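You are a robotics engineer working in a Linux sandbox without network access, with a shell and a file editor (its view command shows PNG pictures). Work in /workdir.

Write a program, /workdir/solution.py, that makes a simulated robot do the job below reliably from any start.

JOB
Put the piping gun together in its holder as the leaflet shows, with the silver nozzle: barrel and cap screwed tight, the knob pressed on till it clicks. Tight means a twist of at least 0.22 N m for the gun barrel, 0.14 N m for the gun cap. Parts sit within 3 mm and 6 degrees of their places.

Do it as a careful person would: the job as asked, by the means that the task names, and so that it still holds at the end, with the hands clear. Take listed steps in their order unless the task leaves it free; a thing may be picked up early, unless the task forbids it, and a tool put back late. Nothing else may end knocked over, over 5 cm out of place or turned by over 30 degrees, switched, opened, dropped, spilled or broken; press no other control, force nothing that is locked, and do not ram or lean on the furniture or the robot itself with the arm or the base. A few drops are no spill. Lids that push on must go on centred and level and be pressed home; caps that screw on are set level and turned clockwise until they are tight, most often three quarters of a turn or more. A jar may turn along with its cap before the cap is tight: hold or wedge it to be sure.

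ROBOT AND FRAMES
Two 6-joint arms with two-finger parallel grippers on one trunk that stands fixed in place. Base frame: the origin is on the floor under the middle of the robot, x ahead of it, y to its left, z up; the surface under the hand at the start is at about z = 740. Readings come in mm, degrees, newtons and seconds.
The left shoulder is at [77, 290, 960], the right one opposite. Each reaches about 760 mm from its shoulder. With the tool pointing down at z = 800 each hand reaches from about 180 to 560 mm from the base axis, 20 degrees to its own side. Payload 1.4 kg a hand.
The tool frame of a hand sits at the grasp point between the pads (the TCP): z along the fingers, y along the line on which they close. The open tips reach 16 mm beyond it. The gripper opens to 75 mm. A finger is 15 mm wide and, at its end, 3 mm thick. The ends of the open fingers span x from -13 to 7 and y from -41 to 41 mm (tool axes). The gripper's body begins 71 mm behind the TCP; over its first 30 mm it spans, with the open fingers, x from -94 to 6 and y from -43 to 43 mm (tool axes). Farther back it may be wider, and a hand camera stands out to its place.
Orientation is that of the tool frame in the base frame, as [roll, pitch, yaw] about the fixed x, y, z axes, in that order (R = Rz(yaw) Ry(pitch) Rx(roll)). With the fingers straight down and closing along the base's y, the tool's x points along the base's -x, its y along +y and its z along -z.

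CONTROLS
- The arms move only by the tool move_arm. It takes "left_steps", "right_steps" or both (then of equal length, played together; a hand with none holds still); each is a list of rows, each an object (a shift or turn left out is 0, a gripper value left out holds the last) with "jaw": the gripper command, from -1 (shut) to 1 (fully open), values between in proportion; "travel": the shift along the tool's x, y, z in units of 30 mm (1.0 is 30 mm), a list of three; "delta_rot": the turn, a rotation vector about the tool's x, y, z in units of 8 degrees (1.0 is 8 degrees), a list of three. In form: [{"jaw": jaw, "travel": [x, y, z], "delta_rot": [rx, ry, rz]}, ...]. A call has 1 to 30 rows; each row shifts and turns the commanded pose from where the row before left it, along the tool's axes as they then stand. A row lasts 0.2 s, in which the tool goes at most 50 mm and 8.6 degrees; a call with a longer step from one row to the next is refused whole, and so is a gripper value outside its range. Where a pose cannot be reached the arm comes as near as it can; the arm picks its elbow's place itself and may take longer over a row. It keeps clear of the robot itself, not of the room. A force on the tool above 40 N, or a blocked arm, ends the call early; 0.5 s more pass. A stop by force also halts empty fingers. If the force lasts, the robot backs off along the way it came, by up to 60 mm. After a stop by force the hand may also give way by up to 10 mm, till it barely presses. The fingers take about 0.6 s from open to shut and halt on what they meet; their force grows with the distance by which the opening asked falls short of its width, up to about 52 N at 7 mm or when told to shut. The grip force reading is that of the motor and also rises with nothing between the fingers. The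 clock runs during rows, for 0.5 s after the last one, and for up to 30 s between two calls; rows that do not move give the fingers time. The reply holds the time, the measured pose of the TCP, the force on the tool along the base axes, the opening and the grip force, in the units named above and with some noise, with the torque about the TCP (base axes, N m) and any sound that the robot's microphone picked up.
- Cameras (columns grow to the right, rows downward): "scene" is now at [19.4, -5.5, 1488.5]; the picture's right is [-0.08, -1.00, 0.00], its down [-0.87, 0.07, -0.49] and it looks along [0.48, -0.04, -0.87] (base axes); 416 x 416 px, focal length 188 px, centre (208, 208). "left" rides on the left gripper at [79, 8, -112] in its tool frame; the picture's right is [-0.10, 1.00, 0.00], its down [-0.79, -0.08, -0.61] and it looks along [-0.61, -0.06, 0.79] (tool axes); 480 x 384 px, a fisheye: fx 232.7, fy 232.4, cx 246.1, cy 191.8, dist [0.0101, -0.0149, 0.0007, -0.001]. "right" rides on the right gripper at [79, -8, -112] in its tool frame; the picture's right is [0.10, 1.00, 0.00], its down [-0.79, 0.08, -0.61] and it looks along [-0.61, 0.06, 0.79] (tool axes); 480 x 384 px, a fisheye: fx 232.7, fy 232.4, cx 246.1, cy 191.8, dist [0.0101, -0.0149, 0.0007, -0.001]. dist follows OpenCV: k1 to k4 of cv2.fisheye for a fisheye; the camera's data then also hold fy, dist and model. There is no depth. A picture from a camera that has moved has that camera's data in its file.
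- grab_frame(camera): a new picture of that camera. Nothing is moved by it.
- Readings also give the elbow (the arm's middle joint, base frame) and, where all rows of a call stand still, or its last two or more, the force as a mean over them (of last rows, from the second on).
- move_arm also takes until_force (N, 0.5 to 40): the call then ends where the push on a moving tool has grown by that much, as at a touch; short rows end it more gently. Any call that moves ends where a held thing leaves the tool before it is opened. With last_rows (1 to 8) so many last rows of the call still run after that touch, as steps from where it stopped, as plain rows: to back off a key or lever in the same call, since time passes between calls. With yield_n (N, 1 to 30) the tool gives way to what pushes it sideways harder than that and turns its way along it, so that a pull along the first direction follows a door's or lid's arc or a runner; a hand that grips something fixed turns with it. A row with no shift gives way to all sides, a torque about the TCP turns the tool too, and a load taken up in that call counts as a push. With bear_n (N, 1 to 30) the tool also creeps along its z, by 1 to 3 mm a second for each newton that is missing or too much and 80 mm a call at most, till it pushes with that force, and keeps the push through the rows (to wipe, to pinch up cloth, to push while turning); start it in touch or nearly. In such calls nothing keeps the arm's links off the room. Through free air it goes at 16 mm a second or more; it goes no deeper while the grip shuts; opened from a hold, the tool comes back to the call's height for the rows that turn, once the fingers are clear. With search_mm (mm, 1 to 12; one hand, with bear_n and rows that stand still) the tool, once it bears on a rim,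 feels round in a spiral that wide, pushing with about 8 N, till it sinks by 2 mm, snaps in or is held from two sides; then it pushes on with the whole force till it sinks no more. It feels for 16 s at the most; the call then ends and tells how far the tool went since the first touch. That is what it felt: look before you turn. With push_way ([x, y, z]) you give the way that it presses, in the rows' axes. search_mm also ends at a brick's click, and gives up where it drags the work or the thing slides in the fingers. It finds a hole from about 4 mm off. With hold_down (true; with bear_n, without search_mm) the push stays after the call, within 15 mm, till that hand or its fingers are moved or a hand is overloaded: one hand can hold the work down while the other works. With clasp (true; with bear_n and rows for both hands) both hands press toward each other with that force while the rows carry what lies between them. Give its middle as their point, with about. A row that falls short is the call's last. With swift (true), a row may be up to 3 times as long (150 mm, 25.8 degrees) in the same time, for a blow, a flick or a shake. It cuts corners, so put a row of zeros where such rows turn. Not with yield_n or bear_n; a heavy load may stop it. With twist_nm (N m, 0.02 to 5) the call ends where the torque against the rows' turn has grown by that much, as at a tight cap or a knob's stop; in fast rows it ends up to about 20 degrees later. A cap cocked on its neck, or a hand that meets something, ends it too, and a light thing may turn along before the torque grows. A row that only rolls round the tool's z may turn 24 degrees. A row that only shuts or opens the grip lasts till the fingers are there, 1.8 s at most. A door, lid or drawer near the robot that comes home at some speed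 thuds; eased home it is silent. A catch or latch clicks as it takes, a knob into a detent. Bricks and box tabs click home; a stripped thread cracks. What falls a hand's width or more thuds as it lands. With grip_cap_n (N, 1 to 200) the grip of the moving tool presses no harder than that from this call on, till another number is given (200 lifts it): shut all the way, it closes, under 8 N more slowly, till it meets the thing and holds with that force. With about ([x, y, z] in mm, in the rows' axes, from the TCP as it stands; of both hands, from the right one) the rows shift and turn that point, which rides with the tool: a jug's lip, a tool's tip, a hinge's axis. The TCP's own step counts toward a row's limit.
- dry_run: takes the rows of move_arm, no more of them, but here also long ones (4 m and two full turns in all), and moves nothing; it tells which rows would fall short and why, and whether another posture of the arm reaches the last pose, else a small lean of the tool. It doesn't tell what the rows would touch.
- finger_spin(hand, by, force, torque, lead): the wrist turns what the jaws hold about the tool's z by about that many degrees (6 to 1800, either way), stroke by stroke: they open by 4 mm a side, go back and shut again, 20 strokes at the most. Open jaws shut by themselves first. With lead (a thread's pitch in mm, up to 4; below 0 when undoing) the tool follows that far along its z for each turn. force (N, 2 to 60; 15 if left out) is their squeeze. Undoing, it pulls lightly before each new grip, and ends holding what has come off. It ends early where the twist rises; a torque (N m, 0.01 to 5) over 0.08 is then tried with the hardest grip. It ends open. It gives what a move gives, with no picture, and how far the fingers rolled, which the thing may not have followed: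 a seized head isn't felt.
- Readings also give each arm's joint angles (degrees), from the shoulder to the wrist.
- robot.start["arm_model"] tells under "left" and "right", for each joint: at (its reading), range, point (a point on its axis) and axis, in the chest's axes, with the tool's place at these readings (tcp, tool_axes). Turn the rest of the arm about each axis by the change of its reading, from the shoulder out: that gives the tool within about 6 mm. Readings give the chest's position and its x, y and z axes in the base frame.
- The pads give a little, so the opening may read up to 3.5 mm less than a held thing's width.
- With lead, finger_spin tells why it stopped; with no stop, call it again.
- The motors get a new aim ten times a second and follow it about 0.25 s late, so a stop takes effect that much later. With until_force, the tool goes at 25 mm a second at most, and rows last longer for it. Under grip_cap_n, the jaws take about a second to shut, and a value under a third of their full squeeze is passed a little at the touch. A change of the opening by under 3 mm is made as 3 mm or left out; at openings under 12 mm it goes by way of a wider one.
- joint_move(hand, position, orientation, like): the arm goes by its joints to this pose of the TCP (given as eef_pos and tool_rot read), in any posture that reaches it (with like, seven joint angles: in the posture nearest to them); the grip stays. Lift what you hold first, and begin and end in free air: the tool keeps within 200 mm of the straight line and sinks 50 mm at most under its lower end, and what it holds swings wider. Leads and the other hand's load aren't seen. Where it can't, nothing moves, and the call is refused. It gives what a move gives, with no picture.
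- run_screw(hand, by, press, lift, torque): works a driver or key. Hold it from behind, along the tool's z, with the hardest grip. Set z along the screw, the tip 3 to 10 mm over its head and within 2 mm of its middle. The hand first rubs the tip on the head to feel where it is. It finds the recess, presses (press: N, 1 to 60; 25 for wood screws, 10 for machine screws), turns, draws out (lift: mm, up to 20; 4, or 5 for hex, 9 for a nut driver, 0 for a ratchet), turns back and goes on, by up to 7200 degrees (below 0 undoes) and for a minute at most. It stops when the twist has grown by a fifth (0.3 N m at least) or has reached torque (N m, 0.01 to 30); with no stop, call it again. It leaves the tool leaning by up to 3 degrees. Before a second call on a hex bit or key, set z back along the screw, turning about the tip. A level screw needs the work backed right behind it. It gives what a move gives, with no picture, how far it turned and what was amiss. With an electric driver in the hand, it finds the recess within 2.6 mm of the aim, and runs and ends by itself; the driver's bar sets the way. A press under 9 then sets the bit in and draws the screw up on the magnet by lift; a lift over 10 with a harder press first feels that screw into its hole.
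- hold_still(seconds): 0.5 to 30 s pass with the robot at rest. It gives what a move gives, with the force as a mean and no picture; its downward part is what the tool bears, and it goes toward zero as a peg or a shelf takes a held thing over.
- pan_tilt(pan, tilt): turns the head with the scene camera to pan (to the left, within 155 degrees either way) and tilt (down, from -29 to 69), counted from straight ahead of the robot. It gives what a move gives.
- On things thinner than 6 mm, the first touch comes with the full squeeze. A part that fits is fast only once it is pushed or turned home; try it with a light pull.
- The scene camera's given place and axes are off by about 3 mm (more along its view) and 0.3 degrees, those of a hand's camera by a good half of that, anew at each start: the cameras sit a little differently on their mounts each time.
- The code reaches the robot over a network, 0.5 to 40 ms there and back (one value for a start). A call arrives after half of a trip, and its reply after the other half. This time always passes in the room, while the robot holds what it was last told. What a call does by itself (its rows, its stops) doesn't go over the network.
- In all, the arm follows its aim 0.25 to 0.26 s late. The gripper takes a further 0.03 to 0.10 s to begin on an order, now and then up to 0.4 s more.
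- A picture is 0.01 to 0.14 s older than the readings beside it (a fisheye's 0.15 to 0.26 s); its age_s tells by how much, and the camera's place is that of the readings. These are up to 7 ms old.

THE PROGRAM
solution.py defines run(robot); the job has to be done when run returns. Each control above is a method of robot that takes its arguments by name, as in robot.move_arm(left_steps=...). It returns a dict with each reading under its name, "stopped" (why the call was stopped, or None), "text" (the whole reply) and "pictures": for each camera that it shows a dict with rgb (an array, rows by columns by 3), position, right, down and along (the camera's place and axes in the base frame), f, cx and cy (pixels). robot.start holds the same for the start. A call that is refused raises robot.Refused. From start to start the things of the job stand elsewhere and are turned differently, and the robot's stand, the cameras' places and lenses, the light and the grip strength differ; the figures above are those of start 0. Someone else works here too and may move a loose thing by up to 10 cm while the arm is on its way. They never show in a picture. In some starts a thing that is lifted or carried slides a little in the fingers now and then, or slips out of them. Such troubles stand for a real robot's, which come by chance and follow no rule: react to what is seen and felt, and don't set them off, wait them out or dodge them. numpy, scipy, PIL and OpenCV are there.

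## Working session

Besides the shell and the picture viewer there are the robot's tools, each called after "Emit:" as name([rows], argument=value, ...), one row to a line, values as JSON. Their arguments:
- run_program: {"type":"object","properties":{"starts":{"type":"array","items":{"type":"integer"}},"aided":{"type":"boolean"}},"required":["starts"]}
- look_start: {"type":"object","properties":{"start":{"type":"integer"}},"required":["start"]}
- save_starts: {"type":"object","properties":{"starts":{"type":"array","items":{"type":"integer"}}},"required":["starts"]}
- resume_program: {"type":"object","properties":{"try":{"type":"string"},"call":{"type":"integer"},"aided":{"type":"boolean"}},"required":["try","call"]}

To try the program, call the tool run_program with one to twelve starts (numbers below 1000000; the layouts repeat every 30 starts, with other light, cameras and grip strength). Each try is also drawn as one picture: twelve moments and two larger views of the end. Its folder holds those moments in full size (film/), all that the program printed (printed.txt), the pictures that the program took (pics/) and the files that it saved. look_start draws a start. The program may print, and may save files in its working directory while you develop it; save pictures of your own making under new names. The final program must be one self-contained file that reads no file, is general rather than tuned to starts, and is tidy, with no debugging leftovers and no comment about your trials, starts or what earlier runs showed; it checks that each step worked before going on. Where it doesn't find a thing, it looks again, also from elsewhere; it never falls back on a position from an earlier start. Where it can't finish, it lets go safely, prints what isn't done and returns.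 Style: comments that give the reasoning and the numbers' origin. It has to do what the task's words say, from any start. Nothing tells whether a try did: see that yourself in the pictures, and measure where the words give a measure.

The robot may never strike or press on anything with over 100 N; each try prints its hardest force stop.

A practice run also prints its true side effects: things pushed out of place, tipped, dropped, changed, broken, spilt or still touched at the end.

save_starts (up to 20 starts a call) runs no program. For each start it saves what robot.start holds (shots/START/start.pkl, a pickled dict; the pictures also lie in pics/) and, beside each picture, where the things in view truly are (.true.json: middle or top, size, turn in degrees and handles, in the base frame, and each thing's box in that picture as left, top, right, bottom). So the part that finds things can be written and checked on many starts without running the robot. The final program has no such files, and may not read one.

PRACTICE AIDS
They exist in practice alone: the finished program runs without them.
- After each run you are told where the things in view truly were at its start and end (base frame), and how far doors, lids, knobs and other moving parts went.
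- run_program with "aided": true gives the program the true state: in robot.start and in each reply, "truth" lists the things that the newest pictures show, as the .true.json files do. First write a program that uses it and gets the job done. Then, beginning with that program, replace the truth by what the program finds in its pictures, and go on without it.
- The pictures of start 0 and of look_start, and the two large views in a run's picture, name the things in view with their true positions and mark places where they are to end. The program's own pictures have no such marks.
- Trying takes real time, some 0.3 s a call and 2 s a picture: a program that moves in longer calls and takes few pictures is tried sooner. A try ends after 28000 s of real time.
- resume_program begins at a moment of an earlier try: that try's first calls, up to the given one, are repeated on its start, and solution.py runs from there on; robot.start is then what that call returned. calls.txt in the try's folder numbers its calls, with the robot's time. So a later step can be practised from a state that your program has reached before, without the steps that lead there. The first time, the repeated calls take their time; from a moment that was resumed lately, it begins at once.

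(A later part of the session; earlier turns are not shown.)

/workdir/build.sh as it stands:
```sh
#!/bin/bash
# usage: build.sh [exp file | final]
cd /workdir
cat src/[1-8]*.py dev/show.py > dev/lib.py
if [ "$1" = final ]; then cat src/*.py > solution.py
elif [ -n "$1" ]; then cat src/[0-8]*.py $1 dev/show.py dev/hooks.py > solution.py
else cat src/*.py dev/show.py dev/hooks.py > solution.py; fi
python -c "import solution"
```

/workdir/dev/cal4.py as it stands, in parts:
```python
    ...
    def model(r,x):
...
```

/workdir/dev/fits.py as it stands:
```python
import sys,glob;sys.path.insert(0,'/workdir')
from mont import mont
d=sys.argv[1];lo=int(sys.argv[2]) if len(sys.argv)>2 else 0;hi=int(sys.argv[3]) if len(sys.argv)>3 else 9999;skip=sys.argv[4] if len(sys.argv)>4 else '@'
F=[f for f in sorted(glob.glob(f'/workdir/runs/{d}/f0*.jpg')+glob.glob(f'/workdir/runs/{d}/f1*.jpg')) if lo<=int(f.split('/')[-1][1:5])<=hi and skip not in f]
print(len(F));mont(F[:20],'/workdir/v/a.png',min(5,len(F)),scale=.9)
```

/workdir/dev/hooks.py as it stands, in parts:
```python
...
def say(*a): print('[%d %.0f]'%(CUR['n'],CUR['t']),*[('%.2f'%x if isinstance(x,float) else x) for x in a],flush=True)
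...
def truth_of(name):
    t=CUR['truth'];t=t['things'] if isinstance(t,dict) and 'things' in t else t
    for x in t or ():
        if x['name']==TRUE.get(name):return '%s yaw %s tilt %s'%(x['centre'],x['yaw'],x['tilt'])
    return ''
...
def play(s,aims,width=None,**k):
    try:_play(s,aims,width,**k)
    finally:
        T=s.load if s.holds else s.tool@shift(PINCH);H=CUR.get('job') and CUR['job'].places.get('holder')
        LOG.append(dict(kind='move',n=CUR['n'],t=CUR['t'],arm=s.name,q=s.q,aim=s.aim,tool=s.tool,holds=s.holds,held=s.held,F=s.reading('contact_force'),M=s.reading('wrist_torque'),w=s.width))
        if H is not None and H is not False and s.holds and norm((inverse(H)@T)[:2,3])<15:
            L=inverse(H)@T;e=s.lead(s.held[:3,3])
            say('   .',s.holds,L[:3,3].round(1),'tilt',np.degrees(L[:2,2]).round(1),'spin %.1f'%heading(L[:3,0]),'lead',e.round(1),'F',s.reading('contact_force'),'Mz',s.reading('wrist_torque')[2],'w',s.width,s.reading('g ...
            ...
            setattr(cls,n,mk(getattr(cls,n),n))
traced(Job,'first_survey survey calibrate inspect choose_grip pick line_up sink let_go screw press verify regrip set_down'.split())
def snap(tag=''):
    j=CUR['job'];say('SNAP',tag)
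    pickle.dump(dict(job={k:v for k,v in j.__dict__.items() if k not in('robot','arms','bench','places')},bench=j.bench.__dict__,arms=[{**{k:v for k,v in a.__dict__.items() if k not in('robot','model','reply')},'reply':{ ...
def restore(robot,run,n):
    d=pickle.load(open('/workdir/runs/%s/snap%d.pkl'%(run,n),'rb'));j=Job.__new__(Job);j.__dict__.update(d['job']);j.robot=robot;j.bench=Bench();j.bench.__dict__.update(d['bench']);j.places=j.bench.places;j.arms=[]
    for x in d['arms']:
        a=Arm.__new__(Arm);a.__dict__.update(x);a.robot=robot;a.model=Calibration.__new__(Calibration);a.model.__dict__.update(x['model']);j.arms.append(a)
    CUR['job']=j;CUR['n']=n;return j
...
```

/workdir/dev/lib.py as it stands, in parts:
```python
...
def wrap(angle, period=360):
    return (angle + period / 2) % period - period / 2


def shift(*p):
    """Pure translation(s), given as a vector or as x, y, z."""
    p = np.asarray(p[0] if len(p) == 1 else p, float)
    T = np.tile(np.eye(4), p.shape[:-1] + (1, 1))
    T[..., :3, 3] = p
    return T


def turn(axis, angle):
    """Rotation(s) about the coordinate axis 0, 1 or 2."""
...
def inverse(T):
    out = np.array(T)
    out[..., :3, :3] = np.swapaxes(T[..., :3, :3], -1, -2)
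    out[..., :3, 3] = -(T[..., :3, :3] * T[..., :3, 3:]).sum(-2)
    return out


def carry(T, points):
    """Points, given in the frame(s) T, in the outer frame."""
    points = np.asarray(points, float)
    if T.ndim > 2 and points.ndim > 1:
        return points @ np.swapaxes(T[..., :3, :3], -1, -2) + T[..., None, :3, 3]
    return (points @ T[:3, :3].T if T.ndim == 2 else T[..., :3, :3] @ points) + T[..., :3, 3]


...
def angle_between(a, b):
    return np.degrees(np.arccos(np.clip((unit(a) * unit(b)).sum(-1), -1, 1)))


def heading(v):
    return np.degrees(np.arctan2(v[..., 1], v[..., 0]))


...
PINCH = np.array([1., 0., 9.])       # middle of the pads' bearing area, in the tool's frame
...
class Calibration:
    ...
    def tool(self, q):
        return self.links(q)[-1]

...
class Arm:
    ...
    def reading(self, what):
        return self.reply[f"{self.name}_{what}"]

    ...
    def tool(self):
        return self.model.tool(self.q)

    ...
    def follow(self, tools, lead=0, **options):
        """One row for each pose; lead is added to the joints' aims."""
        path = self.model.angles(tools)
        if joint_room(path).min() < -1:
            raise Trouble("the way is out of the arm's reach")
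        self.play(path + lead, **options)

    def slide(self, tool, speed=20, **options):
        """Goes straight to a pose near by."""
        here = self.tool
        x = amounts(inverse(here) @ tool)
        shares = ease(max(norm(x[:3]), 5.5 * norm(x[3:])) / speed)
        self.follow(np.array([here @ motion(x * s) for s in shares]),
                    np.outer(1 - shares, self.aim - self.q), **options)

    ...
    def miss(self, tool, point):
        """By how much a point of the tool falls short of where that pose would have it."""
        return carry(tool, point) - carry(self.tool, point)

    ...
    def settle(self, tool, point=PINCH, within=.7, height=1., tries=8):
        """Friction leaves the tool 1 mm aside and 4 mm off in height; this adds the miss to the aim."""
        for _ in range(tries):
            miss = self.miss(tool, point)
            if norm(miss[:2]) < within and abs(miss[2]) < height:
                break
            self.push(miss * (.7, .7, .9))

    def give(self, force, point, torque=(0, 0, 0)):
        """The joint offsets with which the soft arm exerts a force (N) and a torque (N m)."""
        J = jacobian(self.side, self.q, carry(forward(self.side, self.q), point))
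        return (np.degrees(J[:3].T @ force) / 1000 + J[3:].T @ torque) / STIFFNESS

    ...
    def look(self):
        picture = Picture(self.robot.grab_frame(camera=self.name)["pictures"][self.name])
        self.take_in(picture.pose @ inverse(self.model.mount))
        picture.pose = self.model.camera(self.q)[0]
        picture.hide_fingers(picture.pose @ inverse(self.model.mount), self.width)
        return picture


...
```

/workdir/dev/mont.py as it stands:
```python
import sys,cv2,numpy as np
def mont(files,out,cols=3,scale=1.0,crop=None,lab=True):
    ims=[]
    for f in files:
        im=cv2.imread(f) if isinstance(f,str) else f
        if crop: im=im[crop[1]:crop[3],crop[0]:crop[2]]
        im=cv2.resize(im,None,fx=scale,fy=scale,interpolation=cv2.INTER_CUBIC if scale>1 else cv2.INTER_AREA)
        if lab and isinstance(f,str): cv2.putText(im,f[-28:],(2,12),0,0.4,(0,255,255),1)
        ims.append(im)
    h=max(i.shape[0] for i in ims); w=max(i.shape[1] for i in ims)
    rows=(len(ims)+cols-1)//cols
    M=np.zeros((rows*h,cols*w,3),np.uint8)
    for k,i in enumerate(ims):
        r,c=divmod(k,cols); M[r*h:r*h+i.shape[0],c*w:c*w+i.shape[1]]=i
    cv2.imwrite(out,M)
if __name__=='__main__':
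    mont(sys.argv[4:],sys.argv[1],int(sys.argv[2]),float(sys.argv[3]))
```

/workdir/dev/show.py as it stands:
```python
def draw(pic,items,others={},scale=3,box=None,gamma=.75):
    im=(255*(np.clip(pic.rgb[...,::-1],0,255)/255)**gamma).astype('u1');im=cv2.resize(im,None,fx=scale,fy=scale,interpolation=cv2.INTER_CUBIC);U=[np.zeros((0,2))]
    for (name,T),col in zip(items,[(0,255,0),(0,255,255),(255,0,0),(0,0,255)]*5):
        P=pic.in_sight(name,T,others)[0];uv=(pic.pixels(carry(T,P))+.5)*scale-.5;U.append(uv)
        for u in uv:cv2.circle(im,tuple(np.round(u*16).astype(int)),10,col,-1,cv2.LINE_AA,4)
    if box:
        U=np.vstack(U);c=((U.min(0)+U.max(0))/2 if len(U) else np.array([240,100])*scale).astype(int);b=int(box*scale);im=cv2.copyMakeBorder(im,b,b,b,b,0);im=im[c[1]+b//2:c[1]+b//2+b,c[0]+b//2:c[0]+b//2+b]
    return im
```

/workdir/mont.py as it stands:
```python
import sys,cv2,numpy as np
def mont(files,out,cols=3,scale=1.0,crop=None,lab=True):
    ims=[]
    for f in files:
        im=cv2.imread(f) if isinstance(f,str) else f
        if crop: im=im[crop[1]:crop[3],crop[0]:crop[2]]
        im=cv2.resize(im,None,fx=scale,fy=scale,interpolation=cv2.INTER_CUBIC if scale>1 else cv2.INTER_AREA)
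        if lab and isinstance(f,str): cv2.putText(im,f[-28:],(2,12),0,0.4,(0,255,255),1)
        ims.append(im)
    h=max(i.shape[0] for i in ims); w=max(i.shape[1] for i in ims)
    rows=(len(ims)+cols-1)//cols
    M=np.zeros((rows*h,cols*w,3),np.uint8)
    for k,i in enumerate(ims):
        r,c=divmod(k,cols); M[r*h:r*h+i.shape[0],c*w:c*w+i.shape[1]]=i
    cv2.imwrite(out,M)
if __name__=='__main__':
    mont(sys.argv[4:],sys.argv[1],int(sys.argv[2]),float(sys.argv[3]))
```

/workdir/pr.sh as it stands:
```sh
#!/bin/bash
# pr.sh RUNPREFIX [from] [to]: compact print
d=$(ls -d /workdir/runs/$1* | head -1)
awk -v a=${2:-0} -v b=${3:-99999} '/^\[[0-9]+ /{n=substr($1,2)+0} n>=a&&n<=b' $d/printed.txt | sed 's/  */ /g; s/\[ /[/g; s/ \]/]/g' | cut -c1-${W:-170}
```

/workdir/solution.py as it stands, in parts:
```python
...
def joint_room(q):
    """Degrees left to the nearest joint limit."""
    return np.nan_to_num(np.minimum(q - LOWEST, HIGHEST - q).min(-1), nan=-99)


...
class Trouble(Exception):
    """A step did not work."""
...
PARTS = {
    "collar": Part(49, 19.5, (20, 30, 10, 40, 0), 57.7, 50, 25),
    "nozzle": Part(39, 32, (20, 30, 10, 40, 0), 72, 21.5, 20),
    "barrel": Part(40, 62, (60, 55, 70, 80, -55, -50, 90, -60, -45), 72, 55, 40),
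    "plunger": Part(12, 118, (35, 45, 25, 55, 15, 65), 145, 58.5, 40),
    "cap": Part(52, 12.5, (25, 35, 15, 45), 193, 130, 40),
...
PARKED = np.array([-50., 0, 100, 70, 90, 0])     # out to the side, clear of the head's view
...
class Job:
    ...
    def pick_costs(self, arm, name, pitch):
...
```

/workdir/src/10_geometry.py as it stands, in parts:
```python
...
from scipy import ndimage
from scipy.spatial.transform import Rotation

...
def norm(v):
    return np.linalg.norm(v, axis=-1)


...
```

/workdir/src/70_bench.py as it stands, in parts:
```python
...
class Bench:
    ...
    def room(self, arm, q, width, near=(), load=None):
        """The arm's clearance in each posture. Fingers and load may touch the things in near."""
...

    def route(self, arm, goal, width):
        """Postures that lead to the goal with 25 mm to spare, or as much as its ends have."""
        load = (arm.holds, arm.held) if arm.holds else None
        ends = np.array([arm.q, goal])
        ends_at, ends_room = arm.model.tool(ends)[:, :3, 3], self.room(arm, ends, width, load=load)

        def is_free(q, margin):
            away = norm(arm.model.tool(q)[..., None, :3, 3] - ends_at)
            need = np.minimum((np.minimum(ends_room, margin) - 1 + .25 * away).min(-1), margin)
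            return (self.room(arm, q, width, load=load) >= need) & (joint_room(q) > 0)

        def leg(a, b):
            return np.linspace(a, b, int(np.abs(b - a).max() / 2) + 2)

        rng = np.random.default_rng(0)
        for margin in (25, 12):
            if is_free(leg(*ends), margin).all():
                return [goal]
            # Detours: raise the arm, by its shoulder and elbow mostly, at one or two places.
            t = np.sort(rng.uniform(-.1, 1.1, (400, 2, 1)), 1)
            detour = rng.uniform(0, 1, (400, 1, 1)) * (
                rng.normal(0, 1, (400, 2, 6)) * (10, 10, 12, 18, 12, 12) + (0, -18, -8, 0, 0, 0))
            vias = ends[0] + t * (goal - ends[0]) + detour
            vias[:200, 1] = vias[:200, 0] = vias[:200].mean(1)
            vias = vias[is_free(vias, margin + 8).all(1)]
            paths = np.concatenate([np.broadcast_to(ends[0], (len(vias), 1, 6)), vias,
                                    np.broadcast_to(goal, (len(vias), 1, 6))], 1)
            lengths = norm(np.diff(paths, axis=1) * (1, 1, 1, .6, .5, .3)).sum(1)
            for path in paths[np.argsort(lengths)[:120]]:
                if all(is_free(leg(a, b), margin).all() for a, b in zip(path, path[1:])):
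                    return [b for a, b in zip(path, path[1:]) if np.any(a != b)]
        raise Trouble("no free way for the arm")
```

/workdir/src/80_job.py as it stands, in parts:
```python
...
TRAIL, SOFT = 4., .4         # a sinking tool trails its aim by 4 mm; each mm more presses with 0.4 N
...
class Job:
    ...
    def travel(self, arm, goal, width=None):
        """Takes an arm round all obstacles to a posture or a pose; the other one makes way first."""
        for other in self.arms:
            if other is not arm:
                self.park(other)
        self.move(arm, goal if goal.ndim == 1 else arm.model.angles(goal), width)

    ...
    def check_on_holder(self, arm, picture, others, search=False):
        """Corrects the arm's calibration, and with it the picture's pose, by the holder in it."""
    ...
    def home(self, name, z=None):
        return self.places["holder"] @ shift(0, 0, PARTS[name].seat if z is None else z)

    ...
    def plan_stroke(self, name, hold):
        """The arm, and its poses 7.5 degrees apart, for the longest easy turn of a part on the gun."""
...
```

Emit:
resume_program(try="016_start0", call=358, aided=true)

```text
start 0: the program ran to its end; ended at 588 s after 81 calls; force stops 0; side effects: none; picture: runs/017_start0/film.png
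truly, at the start (base frame, mm): gun collar middle [531.0, 153.0, 752.0], turned -13.0 degrees; round nozzle middle [599.0, 1.0, 757.0], turned -54.0 degrees; gun plunger middle [312.0, -96.0, 807.0], turned -128.0 degrees; dose sleeve middle [398.0, -134.0, 751.0], turned -141.0 degrees; gun barrel middle [290.0, 85.0, 760.0], turned -85.0 degrees; gun cap middle [374.0, -243.0, 749.0], turned 12.0 degrees; gun knob middle [538.0, -53.0, 752.0], turned -97.0 degrees; star nozzle middle [425.0, 154.0, 762.0], turned -90.0 degrees; nozzle block middle [425.0, 190.0, 750.0], turned -90.0 degrees; mill crank middle [340.0, 490.0, 749.0], turned 0.0 degrees
truly, at the end (base frame, mm): gun collar middle [435.0, 0.0, 802.0], turned -31.0 degrees; gun plunger middle [434.0, 0.0, 865.0], turned -127.0 degrees; dose sleeve middle [398.0, -134.0, 751.0], turned -141.0 degrees; gun barrel middle [435.0, 0.0, 840.0], turned 107.0 degrees; gun cap middle [435.0, 0.0, 891.0], turned 41.0 degrees; gun knob middle [538.0, -53.0, 752.0], turned -97.0 degrees; star nozzle middle [425.0, 154.0, 762.0], turned -90.0 degrees; nozzle block middle [425.0, 190.0, 750.0], turned -90.0 degrees; thumb nut middle [330.0, 575.0, 748.0], turned -90.0 degrees; mill crank middle [340.0, 490.0, 749.0], turned 0.0 degrees; thumb nut middle [330.0, 635.0, 748.0], turned -90.0 degrees; long shaft roller middle [453.0, 532.0, 770.0], turned 16.0 degrees; leaflet middle [766.0, -77.0, 873.0], turned -88.0 degrees; roller rest middle [495.0, 555.0, 747.0], turned -90.0 degrees; short shaft roller middle [537.0, 555.0, 770.0], turned 1.0 degrees
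0.  ] mid [441.9  -7.3 948.8] tilt 0.3 [437.0, 0.0, 950.0] yaw 41.0 tilt 0
[420 569] SNAP lined
[420 569] > sink right 0 5
[421 570]    . cap [ -0.5  -1.3 194.2] tilt [0.7 0.4] spin 29.6 lead [-1.9  0.9  4.4] F [1.4, 0.6, 0.1] Mz 0.00 w 51.00 36.00
[422 571]    . cap [ -0.9  -0.5 193.5] tilt [0.7 0.3] spin 29.7 lead [-1.3  0.7  3.6] F [2.1, 1.1, 0.8] Mz 0.02 w 51.00 36.50
[423 572]    . cap [ -0.3  -0.1 192.4] tilt [0.5 0.2] spin 29.7 lead [-1.4  0.5  3.2] F [0.8, 1.3, 0.8] Mz 0.02 w 51.00 36.40
[424 572]    . cap [ -0.2   0.1 192. ] tilt [0.5 0.2] spin 29.7 lead [-1.4  0.4  2.1] F [3.0, 2.1, 1.3] Mz 0.00 w 51.00 35.70
[425 573]    . cap [ -0.8  -0.4 190.4] tilt [0.6 0.3] spin 29.7 lead [-0.7  0.8  2.2] F [1.5, 2.4, 0.6] Mz 0.01 w 51.00 36.80
[426 574]    . cap [ -0.4  -0.1 190.3] tilt [0.5 0.2] spin 29.7 lead [-0.7  0.7  0.8] F [1.0, 0.4, 0.7] Mz 0.03 w 51.00 36.00
[427 575]    . cap [  0.4   0.5 190.4] tilt [0.4 0.1] spin 29.7 lead [-1.3  0.1 -0.8] F [1.1, -0.3, 0.7] Mz -0.01 w 51.00 36.20
[428 576]    . cap [ -0.4  -0.1 186.9] tilt [0.5 0.2] spin 29.7 lead [-0.7  0.5  1.2] F [1.4, 0.4, -0.3] Mz -0.01 w 51.00 36.10
[429 577]    . cap [  0.    0.1 174.6] tilt [0.4 0.1] spin 29.7 lead [-1.1  0.3  1.5] F [4.7, 2.9, 1.3] Mz -0.01 w 51.00 35.90
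[430 578]    . cap [  0.1   0.8 165.3] tilt [ 0.3 -0. ] spin 29.7 lead [-1.1 -0.4 -1.2] F [0.6, -0.1, 0.3] Mz 0.03 w 51.00 36.00
[431 580]    . cap [  0.    1.1 155.4] tilt [ 0.  -0.2] spin 29.7 lead [-1.1 -0.7 -3.3] F [0.2, -0.2, 0.0] Mz 0.04 w 51.00 36.10
[432 581]    . cap [ -0.1   1.5 144.1] tilt [ 0.1 -0.2] spin 29.7 lead [-1.  -1.1 -4. ] F [0.5, 0.2, -0.4] Mz 0.03 w 51.00 36.10
[433 582]    . cap [ -0.3   0.8 141.2] tilt [-0.1 -0.2] spin 29.6 lead [ -0.8  -0.4 -13.1] F [0.1, 0.5, 6.6] Mz 0.02 w 51.00 36.20
[434 583]    . cap [ -0.5   0.6 141.1] tilt [-0.  -0.1] spin 29.6 lead [-11.8  -8.8 -23. ] F [1.6, 0.4, 7.0] Mz 0.00 w 51.00 36.10
[435 584]    . cap [ -0.7   0.4 140.7] tilt [ 0.  -0.1] spin 29.6 lead [-14.  -10.5 -26.5] F [-0.7, -1.0, 6.6] Mz -0.03 w 51.00 36.20
[435 584] height 140.71
[435 584] > let_go right 30
[436 585]    . cap [ -0.1   0.9 142.3] tilt [ 0.  -0.1] spin 29.6 lead [-0.6 -0.5 -1.6] F [3.2, 1.9, -0.1] Mz 0.02 w 51.00 36.50
[439 588]   fit holder 0.71 d [-0.36  0.38  0.75  0.02 -0.    0.06] mid [439.6  -7.  769.6] tilt 0.0 
[439 588]   fit cap 0.81 d [-0.44  0.06  1.6  -0.22  0.12 -0.  ] mid [439.6  -7.3 891.3] tilt 0.2 [435.0, 0.0, 891.0] yaw 41.0 tilt 0
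[439 588] SNAP end
[439 588] cpu 3.48
```

```bash
cd /workdir; ./pr.sh 017 0 420 | grep -v ' > ' | sed 's/spin [-0-9.]* //; s/ Mz.*//'; python dev/fits.py 017_start0
```

```text
[359 494] SNAP plunger
[363 506] fit plunger 0.80 d [-1.95 -1.22 -0.24 0.07 -0.02 0.01] mid [317.7 -101.6 807.3] tilt 0.1 [312.0, -96.0, 807.0] yaw -128.0 tilt 0
[363 506] right pitch 35.06
[365 507] fit plunger 0.89 d [0.11 -0.68 -0.46 0.15 -0.18 -0.13] mid [317.6 -102.4 806.8] tilt 0.3 [312.0, -96.0, 807.0] yaw -128.0 tilt 0
[375 517] fit plunger 0.77 d [0.04 -0.11 -0.7 0.05 -0.26 -0.] mid [314.8 -104.4 844.2] tilt 0.4 [309.0, -99.0, 846.0] yaw -128.0 tilt 1
[376 520] . plunger [-1.7 -3.1 162.3] tilt [0.4 0.3] lead [1.7 3.1 2.7] F [-1.3, -0.9, -1.5]
[377 521] . plunger [-0. -1.5 157.2] tilt [0.3 0.2] lead [-0. 1.5 -0.2] F [0.4, 1.0, -0.6]
[378 521] fit holder 0.85 d [-0.89 -0.57 -0.45 -0.07 0.09 -0.01] mid [439.1 -7.9 768.4] tilt 0.1 
[378 521] fit plunger 0.69 d [0.07 0.34 -0.33 0.29 -0.09 0.] mid [440.5 -8.5 964.4] tilt 0.2 [434.0, -2.0, 967.0] yaw -128.0 tilt 1
[379 522] . plunger [-1.1 -1.8 148.6] tilt [0.4 0.3] lead [1. 1.8 3.4] F [2.3, 1.6, 0.3]
[380 522] fit holder 0.78 d [0.61 0.14 0.15 0. -0.06 -0.01] mid [440.6 -7.2 769.] tilt 0.1 
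[380 522] fit plunger 0.69 d [0.1 0.15 -0.04 0.15 -0.14 0.] mid [438.8 -9.1 955.4] tilt 0.3 [433.0, -3.0, 958.0] yaw -128.0 tilt 1
[380 522] SNAP lined
[381 523] . plunger [0.4 -0.1 148.5] tilt [0.2 0.1] lead [1.4 3.1 1.7] F [-1.6, -0.9, -1.3]
[382 524] . plunger [0.8 0.3 148.8] tilt [0.1 0.] lead [0.8 2.7 -0.1] F [-0.8, -0.5, -0.1]
[383 524] . plunger [1.8 1. 147.8] tilt [-0. -0.1] lead [-0.5 1.8 -0.6] F [-0.1, -0.5, -0.5]
[384 525] . plunger [1.6 0.9 146.1] tilt [0. -0.] lead [-1.3 1.4 -0.3] F [2.3, 2.4, 2.1]
[385 526] . plunger [0.4 0.8 141.4] tilt [0.2 0.1] lead [-0.9 1.1 2.8] F [2.8, 1.5, 2.0]
[386 527] . plunger [1.1 1.7 130.] tilt [0.2 0.1] lead [-1.6 0.1 2.2] F [0.3, 0.1, -0.3]
[387 529] . plunger [0.9 1.5 118.3] tilt [0.2 0.1] lead [-1.9 -0.5 1.9] F [2.0, 1.7, 0.9]
[388 530] . plunger [1. 1.5 105.5] tilt [0.2 0.] lead [-2.5 -1.2 2.7] F [1.3, 0.8, 0.4]
[389 531] . plunger [0.9 0.9 95.] tilt [-0. -0.1] lead [-2.9 -1.4 1.2] F [0.5, 1.0, 0.8]
[390 533] . plunger [1. 1.8 85.2] tilt [-0.2 -0.2] lead [-3. -2.2 -1.] F [2.9, 1.9, 0.8]
[391 534] . plunger [0.9 1.6 74.2] tilt [-0.3 -0.3] lead [-3.4 -3. -2.] F [0.3, 1.2, -0.3]
[392 535] . plunger [0.7 1.4 62.9] tilt [-0.5 -0.5] lead [-3.7 -3.6 -2.7] F [0.1, 0.2, 1.0]
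[393 537] . plunger [1.4 1.9 55.9] tilt [-0.6 -0.6] lead [-4.7 -4.8 -7.7] F [0.2, 0.7, 3.9]
[394 538] . plunger [1.1 1. 55.1] tilt [-0.8 -0.6] lead [-16.7 -13.4 -15.2] F [-1.6, -1.6, 3.6]
[395 538] . plunger [0.9 1. 55.2] tilt [-0.8 -0.6] lead [-20.3 -16.3 -19.2] F [0.4, 0.7, 5.1]
[396 539] . plunger [0.7 1.2 55.2] tilt [-0.8 -0.6] lead [-25.2 -20.3 -23.8] F [2.6, 2.0, 4.5]
[397 540] . plunger [0.1 1.4 54.9] tilt [-0.7 -0.6] lead [-29.4 -24. -27.9] F [-2.5, -2.9, 5.7]
[397 540] height 54.90
[398 541] . plunger [1.3 2.5 56.] tilt [-0.7 -0.7] lead [-1.1 -1.1 -1.1] F [-1.9, -1.1, -0.6]
[401 544] fit holder 0.80 d [-0.42 0.54 0.92 0.05 -0. 0.08] mid [439.6 -6.9 769.8] tilt 0.0 
[401 544] fit plunger 0.63 d [-0.11 0.07 0.03 -0.17 -0.27 -0.] mid [439.6 -7.1 862.4] tilt 0.3 [434.0, 0.0, 865.0] yaw -128.0 tilt 0
[401 544] SNAP cap
[405 554] fit cap 0.77 d [-0.42 -0.92 -0.12 -0.01 -0.01 0.] mid [377.2 -250.8 748.9] tilt 0.0 [374.0, -243.0, 749.0] yaw 12.0 tilt 0
[405 554] right pitch 25.01
[407 555] fit cap 0.79 d [0.03 -0.03 -0.47 -0. 0.07 0.01] mid [377.3 -250.8 748.4] tilt 0.1 [374.0, -243.0, 749.0] yaw 12.0 tilt 0
[415 564] fit cap 0.96 d [0.37 0.17 0.42 -0.09 -0.09 0.] mid [375.3 -250. 790.9] tilt 0.4 [372.0, -242.0, 791.0] yaw 12.0 tilt 0
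[416 568] . cap [2. 0. 214.] tilt [0.3 -0.2] lead [-2. -0. -1.] F [-1.1, -0.9, -0.8]
[417 568] . cap [1.6 -0.4 204.8] tilt [0.4 0.2] lead [-1.7 0.4 0.2] F [2.7, 0.9, 1.2]
[418 568] fit holder 0.69 d [0.53 -0.94 -0.06 -0.12 -0.08 -0.09] mid [440.5 -8.3 768.8] tilt 0.1 
[418 568] fit cap 0.99 d [-0.01 0.06 0.01 -0.01 -0.07 0.] mid [441.2 -7.3 953.6] tilt 0.3 [436.0, -1.0, 954.0] yaw 41.0 tilt 0
[419 569] . cap [1.8 0.6 200.6] tilt [0.3 0.] lead [-1.8 -0.6 -0.6] F [0.5, 0.3, 0.2]
[420 569] fit holder 0.70 d [-0.77 0.39 -0.28 -0. 0.08 0.03] mid [439.3 -7. 768.6] tilt 0.1 
[420 569] fit cap 0.99 d [0.02 -0.02 0.01 0.04 -0.02 -0.] mid [441.9 -7.3 948.8] tilt 0.3 [437.0, 0.0, 950.0] yaw 41.0 tilt 0
[420 569] SNAP lined
18
```

View /workdir/v/a.png

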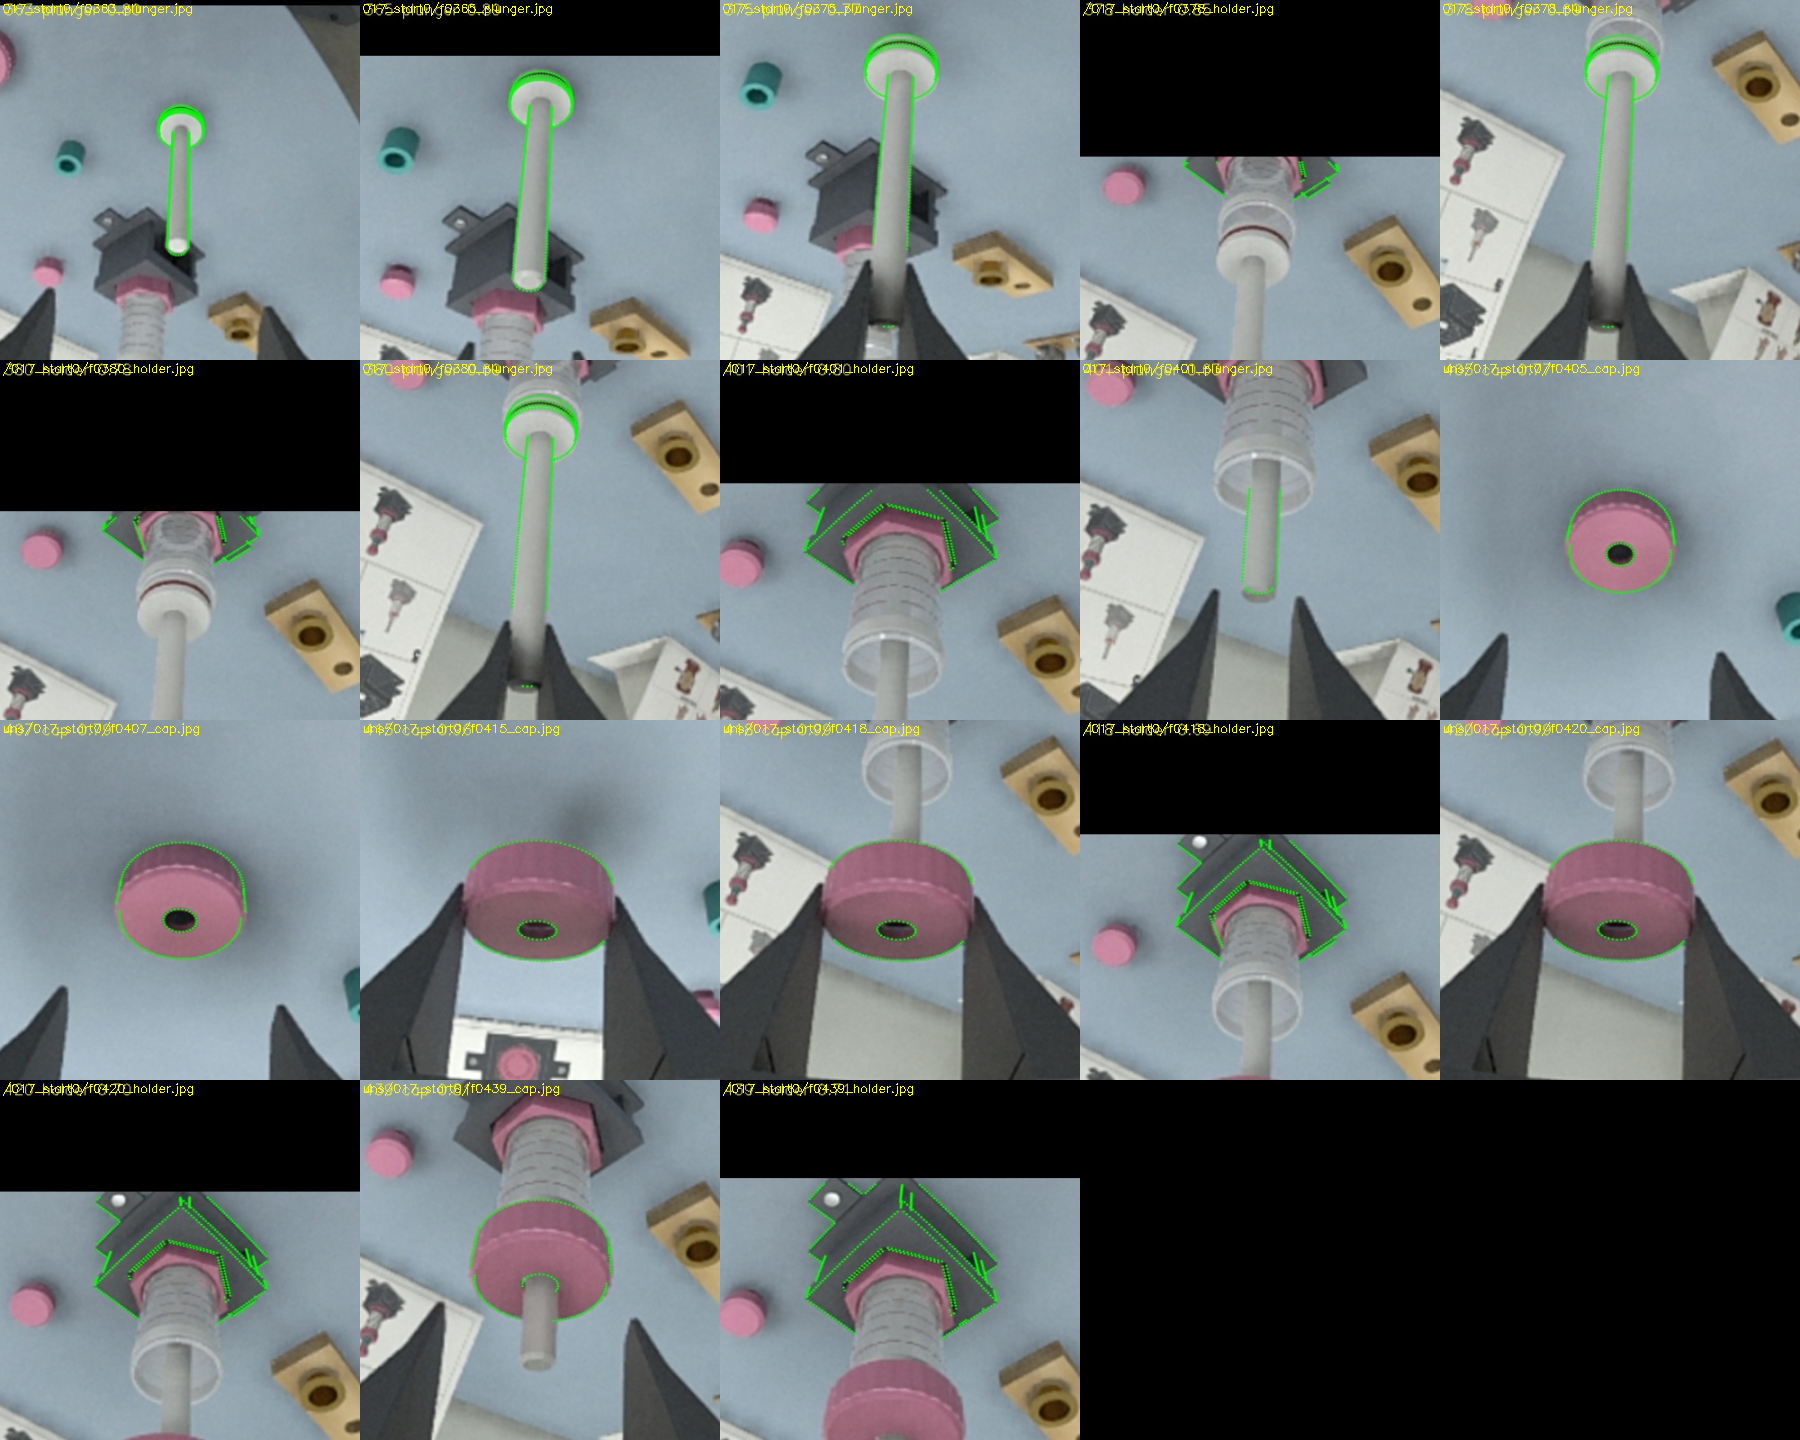

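```bash
cd /workdir && cat >> src/80_job.py <<'E'

    def twist(self, arm):
        """N m against a clockwise turn: the lesser of what the motors and what their lag tell.

        Turning freely they show 0.07 N m and 0.7 degrees; a degree more takes 0.155 N m or over.
        """
        lever = (arm.tool - self.places["holder"])[:3, 3] / 1000
        felt = (arm.reading("wrist_torque") + np.cross(lever, arm.reading("contact_force")))[2]
        lag = wrap(heading(arm.tool[:3, 1]) - heading(arm.model.tool(arm.aim)[:3, 1]))
        return min(felt - .07, .155 * (lag - .7))

    def stroke(self, arm, start, sweep, step, squeeze, limit):
        """Grips the part, turns it by sweep or until the twist reaches the limit, and goes back."""
        axis, width, angle = shift(self.places["holder"][:3, 3]), arm.width, 0

        def poses(first, last, row):
            angles = np.linspace(first, last, int(np.ceil(abs(last - first) / row)) + 1)[1:]
            return axis @ turn(2, -angles) @ inverse(axis) @ start

        arm.settle(start, within=1.2, height=2)
        arm.play([arm.aim] * 6, 0, grip_cap_n=squeeze)
        while angle < sweep and (angle == 0 or twist < limit):
            # The hand follows the thread down and bears on it with 2 N, so that it takes.
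            drop = arm.miss(start, PINCH)[2] + TRAIL
            ahead = min(sweep, angle + step)
            arm.follow(shift(0, 0, -drop) @ poses(angle, ahead, 7.5), arm.give(-2 * Z, PINCH))
            angle, twist = ahead, self.twist(arm)
        arm.play([arm.q] * 2)
        arm.play([arm.aim] * 3, width, grip_cap_n=200)
        arm.follow(poses(angle, 0, 7.5))
        return twist >= limit
E
python - <<'E'
s=open('/workdir/dev/hooks.py').read()
s=s.replace("def snap(","""_tw=Job.twist
def tw(s,arm):
    t=_tw(s,arm);say('   twist',t,'Mz',arm.reading('wrist_torque')[2],'yaw %.1f'%heading(arm.tool[:3,1]),'lag %.1f'%wrap(heading(arm.tool[:3,1])-heading(arm.model.tool(arm.aim)[:3,1])),carry(inverse(s.places['holder'])@arm.tool,PINCH).round(1),arm.reading('contact_force'),arm.width,arm.reading('grip_force'));return t
Job.twist=tw
def snap(""").replace("screw press","screw stroke press")
open('/workdir/dev/hooks.py','w').write(s)
E
cat > exp/e12.py <<'E'
def run(robot):
    j=restore(robot,'017_start0',439);name='cap';j.places[name]=j.home(name,138)
    arm,tools=j.plan_stroke(name,12);m=len(tools)//2;say(arm.name,len(tools),angle_between(tools[0,:3,2],-Z))
    j.travel(arm,shift(0,0,50)@tools[m],70);p=arm.look();j.check_on_holder(arm,p,j.places)
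    arm.slide(tools[m]);arm.follow(tools[m::-1])
    for k in range(12):
        r=j.stroke(arm,shift(0,0,max(-5,4-1.5*k))@tools[0],7.5*(len(tools)-1),45,15,.13)
        robot.grab_frame(camera=arm.name);say(truth_of('cap'),truth_of('barrel'))
        if r:break
    j.stroke(arm,shift(0,0,-5)@tools[0],60,2,45,.3);snap('tight');robot.grab_frame(camera=arm.name);say(truth_of('cap'),truth_of('barrel'))
    j.stroke(arm,shift(0,0,-5)@tools[0],50,2,200,2.3);robot.grab_frame(camera=arm.name);say(truth_of('cap'),truth_of('barrel'))
E
./build.sh exp/e12.py
```

```text
(no output)
```

Emit:
resume_program(try="017_start0", call=439, aided=true)

```text
start 0: the program crashed; ended at 588 s after 0 calls; force stops 0; side effects: none; picture: runs/018_start0/film.png
truly, at the start (base frame, mm): gun collar middle [531.0, 153.0, 752.0], turned -13.0 degrees; round nozzle middle [599.0, 1.0, 757.0], turned -54.0 degrees; gun plunger middle [312.0, -96.0, 807.0], turned -128.0 degrees; dose sleeve middle [398.0, -134.0, 751.0], turned -141.0 degrees; gun barrel middle [290.0, 85.0, 760.0], turned -85.0 degrees; gun cap middle [374.0, -243.0, 749.0], turned 12.0 degrees; gun knob middle [538.0, -53.0, 752.0], turned -97.0 degrees; star nozzle middle [425.0, 154.0, 762.0], turned -90.0 degrees; nozzle block middle [425.0, 190.0, 750.0], turned -90.0 degrees; mill crank middle [340.0, 490.0, 749.0], turned 0.0 degrees
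truly, at the end (base frame, mm): gun collar middle [435.0, 0.0, 802.0], turned -31.0 degrees; gun plunger middle [434.0, 0.0, 865.0], turned -127.0 degrees; dose sleeve middle [398.0, -134.0, 751.0], turned -141.0 degrees; gun barrel middle [435.0, 0.0, 840.0], turned 107.0 degrees; gun cap middle [435.0, 0.0, 891.0], turned 41.0 degrees; gun knob middle [538.0, -53.0, 752.0], turned -97.0 degrees; star nozzle middle [425.0, 154.0, 762.0], turned -90.0 degrees; nozzle block middle [425.0, 190.0, 750.0], turned -90.0 degrees; thumb nut middle [330.0, 575.0, 748.0], turned -90.0 degrees; mill crank middle [340.0, 490.0, 749.0], turned 0.0 degrees; thumb nut middle [330.0, 635.0, 748.0], turned -90.0 degrees; long shaft roller middle [453.0, 532.0, 770.0], turned 16.0 degrees; leaflet middle [766.0, -77.0, 873.0], turned -88.0 degrees; roller rest middle [495.0, 555.0, 747.0], turned -90.0 degrees; short shaft roller middle [537.0, 555.0, 770.0], turned 1.0 degrees
[439 0] left 25 15.00
[439 0] cpu 0.55
Traceback (most recent call last):
  File "solution.py", line 1467, in run
    try:_run(Spy(robot))
        ~~~~^^^^^^^^^^^^
  File "solution.py", line 1377, in run
    j.travel(arm,shift(0,0,50)@tools[m],70);p=arm.look();j.check_on_holder(arm,p,j.places)
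    ~~~~~~~~^^^^^^^^^^^^^^^^^^^^^^^^^^^^^^^
  File "solution.py", line 1064, in travel
    self.park(other)
    ~~~~~~~~~^^^^^^^
  File "solution.py", line 1073, in park
    self.move(arm, PARKED)
    ~~~~~~~~~^^^^^^^^^^^^^
  File "solution.py", line 1069, in move
    arm.glide(self.bench.route(arm, goal, max(arm.width, width or 0)), width=width)
              ~~~~~~~~~~~~~~~~^^^^^^^^^^^^^^^^^^^^^^^^^^^^^^^^^^^^^^^
  File "solution.py", line 995, in route
    raise Trouble("no free way for the arm")
<run_path>.Trouble: no free way for the arm
```

```bash
cd /workdir && python - <<'E'
s=open('src/70_bench.py').read()
a=s.index('    def route(')
s=s[:a]+'''    def route(self, arm, goal, width):
        """Postures that lead to the goal with room to spare: the shortest way over a random roadmap."""
        load = (arm.holds, arm.held) if arm.holds else None
        ends = np.array([arm.q, goal])
        tools, ends_room = arm.model.tool(ends), self.room(arm, ends, width, load=load)
        rng = np.random.default_rng(0)
        # Stops on the way: above or behind either end, and between them with the arm raised.
        rise = rng.uniform(10, 150, (40, 1, 1))
        lifted = (shift(rise * Z) @ tools @ shift(-rise * Z * rng.uniform(0, 2, (40, 1, 1)) ** 2)
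                  @ turn(1, -rise[..., 0] * rng.uniform(0, .15, (40, 1))))
        between = ends[0] + rng.uniform(-.1, 1.1, (120, 1)) * (goal - ends[0]) + rng.uniform(
            0, 1, (120, 1)) * rng.normal((0, -20, -5, 0, 0, 0), (10, 10, 14, 18, 12, 12), (120, 6))
        stops = np.vstack([arm.model.angles(shift(rise[:8] * Z) @ tools).reshape(-1, 6),
                           arm.model.angles(lifted).reshape(-1, 6), between])
        stops = stops[joint_room(stops) > 2]

        for margin, slope in ((25, .25), (12, .1), (4, 0)):
            def is_free(q):
                # Near an end that has less room than the margin, as much as it has will do.
                away = norm(arm.model.tool(q)[:, None, :3, 3] - tools[:, :3, 3])
                need = np.minimum((ends_room - 1 + slope * away).min(-1), margin)
                return self.room(arm, q, width, load=load) >= need

            nodes = np.vstack([ends, stops[is_free(stops)]])
            length = norm((nodes[:, None] - nodes) * (1, 1, 1, .8, .6, .5)) + 12    # 12 for a halt
            tested = set()
            for _ in range(250):
                total, before = csgraph.dijkstra(length, indices=1, return_predecessors=True)
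                if total[0] > 1e4:
                    break
                path = [0]
                while path[-1] != 1:
                    path.append(before[path[-1]])
                for a, b in zip(path, path[1:]):
                    count = int(np.abs(nodes[a] - nodes[b]).max() / 1.5) + 2
                    if (a, b) not in tested and not is_free(np.linspace(nodes[a], nodes[b], count)).all():
                        length[a, b] = length[b, a] = 1e5
                        break
                    tested.add((a, b))
                else:
                    return nodes[path[1:]]
        raise Trouble("no free way for the arm")
'''
open('src/70_bench.py','w').write(s)
s=open('src/10_geometry.py').read().replace('from scipy.spatial','from scipy.sparse import csgraph\nfrom scipy.spatial');open('src/10_geometry.py','w').write(s)
E
./build.sh exp/e12.py
cat > dev/off.py <<'E'
import sys,pickle,time;sys.path.insert(0,'/workdir')
import solution as S
from solution import *
def load(run,n):return restore(None,run,n)
E
cat > dev/t_route.py <<'E'
from off import *
j=load('017_start0',439);rng=np.random.default_rng(1)
def rt(arm,g,w):
    t=time.time();p=j.bench.route(arm,g,w);print(len(p),'%.2f s'%(time.time()-t),'len',np.abs(np.diff(np.vstack([arm.q,p]),axis=0)).max(1).round(),'direct',np.abs(g-arm.q).max().round())
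rt(j.arms[1],PARKED,66)
j=load('013_start0',81)
for k in range(16):
    arm=j.arms[k%2];qs=[]
    while len(qs)<2:
        name=rng.choice(['nozzle','barrel','plunger','cap','sleeve','knob']);T,c=j.pick_costs(arm,name,rng.choice(PARTS[name].pitches[:2]))
        if c.min()<np.inf:qs.append(arm.model.angles(shift(0,0,45)@T[rng.choice(np.flatnonzero(c<np.inf))]))
    arm.q=qs[0] if k%3 else PARKED;rt(arm,qs[1],60)
E
cd dev && python t_route.py
```

```text
2 0.19 s len [ 6. 88.] direct 88.0
2 0.06 s len [57. 54.] direct 111.0
2 0.05 s len [59. 29.] direct 88.0
1 0.01 s len [24.] direct 24.0
1 0.01 s len [77.] direct 77.0
2 0.10 s len [107.  73.] direct 180.0
1 0.01 s len [23.] direct 23.0
2 0.16 s len [98. 13.] direct 109.0
2 0.12 s len [23.  5.] direct 29.0
1 0.01 s len [0.] direct 0.0
2 0.21 s len [83. 10.] direct 85.0
2 0.02 s len [ 5. 38.] direct 43.0
2 0.08 s len [65. 47.] direct 112.0
1 0.01 s len [85.] direct 85.0
1 0.02 s len [62.] direct 62.0
1 0.01 s len [34.] direct 34.0
1 0.01 s len [69.] direct 69.0
```

Emit:
resume_program(try="017_start0", call=439, aided=true)

```text
start 0: the program crashed; ended at 764 s after 121 calls; force stops 0; side effects: pg cap is still touched; picture: runs/019_start0/film.png
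truly, at the start (base frame, mm): gun collar middle [531.0, 153.0, 752.0], turned -13.0 degrees; round nozzle middle [599.0, 1.0, 757.0], turned -54.0 degrees; gun plunger middle [312.0, -96.0, 807.0], turned -128.0 degrees; dose sleeve middle [398.0, -134.0, 751.0], turned -141.0 degrees; gun barrel middle [290.0, 85.0, 760.0], turned -85.0 degrees; gun cap middle [374.0, -243.0, 749.0], turned 12.0 degrees; gun knob middle [538.0, -53.0, 752.0], turned -97.0 degrees; star nozzle middle [425.0, 154.0, 762.0], turned -90.0 degrees; nozzle block middle [425.0, 190.0, 750.0], turned -90.0 degrees; mill crank middle [340.0, 490.0, 749.0], turned 0.0 degrees
truly, at the end (base frame, mm): gun collar middle [435.0, 0.0, 802.0], turned -33.0 degrees; gun plunger middle [435.0, 1.0, 865.0], turned -131.0 degrees; dose sleeve middle [398.0, -134.0, 751.0], turned -141.0 degrees; gun barrel middle [435.0, 0.0, 840.0], turned 103.0 degrees; gun cap middle [435.0, 1.0, 882.0], turned 37.0 degrees; gun knob middle [538.0, -53.0, 752.0], turned -97.0 degrees; star nozzle middle [425.0, 154.0, 762.0], turned -90.0 degrees; nozzle block middle [425.0, 190.0, 750.0], turned -90.0 degrees; leaflet middle [766.0, -77.0, 873.0], turned -88.0 degrees
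t 0.95 Mz 1.04 yaw 117.8 lag 6.8 [ -0.7   1.2 142.2] [-3.6, 1.3, 4.5] 50.20 52.00
[550 757]    twist 0.97 Mz 1.07 yaw 116.0 lag 7.0 [ -0.1   1.1 142.9] [-0.3, -2.6, 4.7] 50.20 51.50
[551 758]    twist 1.13 Mz 1.23 yaw 115.0 lag 8.0 [ -0.1   1.3 142.2] [-2.4, -0.2, 2.2] 50.10 51.00
[552 758]    twist 1.31 Mz 1.38 yaw 114.2 lag 9.2 [ -0.4   1.1 142.2] [-1.3, -1.4, 3.8] 50.20 51.20
[553 759]    twist 1.40 Mz 1.50 yaw 112.7 lag 9.7 [ -0.2   0.8 142.2] [-2.5, 0.5, 4.4] 50.20 50.80
[554 760]    twist 1.48 Mz 1.73 yaw 111.3 lag 10.3 [ -0.1   0.9 142.6] [3.3, -4.6, 5.7] 50.20 51.60
[555 760]    twist 1.49 Mz 1.64 yaw 109.3 lag 10.3 [  0.5   1.1 142.2] [-0.1, -2.2, 7.1] 50.60 51.80
[556 761]    twist 1.50 Mz 1.65 yaw 107.4 lag 10.4 [  1.1   1.2 142.5] [0.6, -2.4, 5.5] 50.60 52.20
[557 762]    twist 1.26 Mz 1.33 yaw 104.0 lag 9.0 [  2.4   1.3 142.5] [-0.5, -0.4, 2.9] 50.60 52.10
[558 763]    twist 1.12 Mz 1.20 yaw 101.0 lag 8.0 [  3.9   1.2 142.5] [1.8, -1.3, 5.6] 50.60 52.00
[559 764]    twist 1.30 Mz 1.38 yaw 100.5 lag 9.4 [  3.9   0.9 142.7] [0.6, -2.1, 4.8] 50.60 52.40
[559 764] cpu 1.17
Traceback (most recent call last):
  File "solution.py", line 1478, in run
    try:_run(Spy(robot))
        ~~~~^^^^^^^^^^^^
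  File "solution.py", line 1395, in run
    j.stroke(arm,shift(0,0,-5)@tools[0],50,2,200,2.3);robot.grab_frame(camera=arm.name);say(truth_of('cap'),truth_of('barrel'))
    ~~~~~~~~^^^^^^^^^^^^^^^^^^^^^^^^^^^^^^^^^^^^^^^^^
  File "solution.py", line 1455, in g
    try:return f(s,*a,**k)
               ~^^^^^^^^^^
  File "solution.py", line 1381, in stroke
    arm.play([arm.q] * 2)
    ~~~~~~~~^^^^^^^^^^^^^
  File "solution.py", line 1441, in play
    try:_play(s,aims,width,**k)
        ~~~~~^^^^^^^^^^^^^^^^^^
  File "solution.py", line 618, in play
    self.reply = self.robot.move_arm(**{f"{self.name}_steps": rows}, **options)
                 ~~~~~~~~~~~~~~~~~~~^^^^^^^^^^^^^^^^^^^^^^^^^^^^^^^^^^^^^^^^^^^
  File "solution.py", line 1417, in g
    r=f(**kw);CUR['n']+=1;CUR['t']=r.get('t',CUR['t'])
Refused: row 1 steps farther than a row can; nothing moved
```

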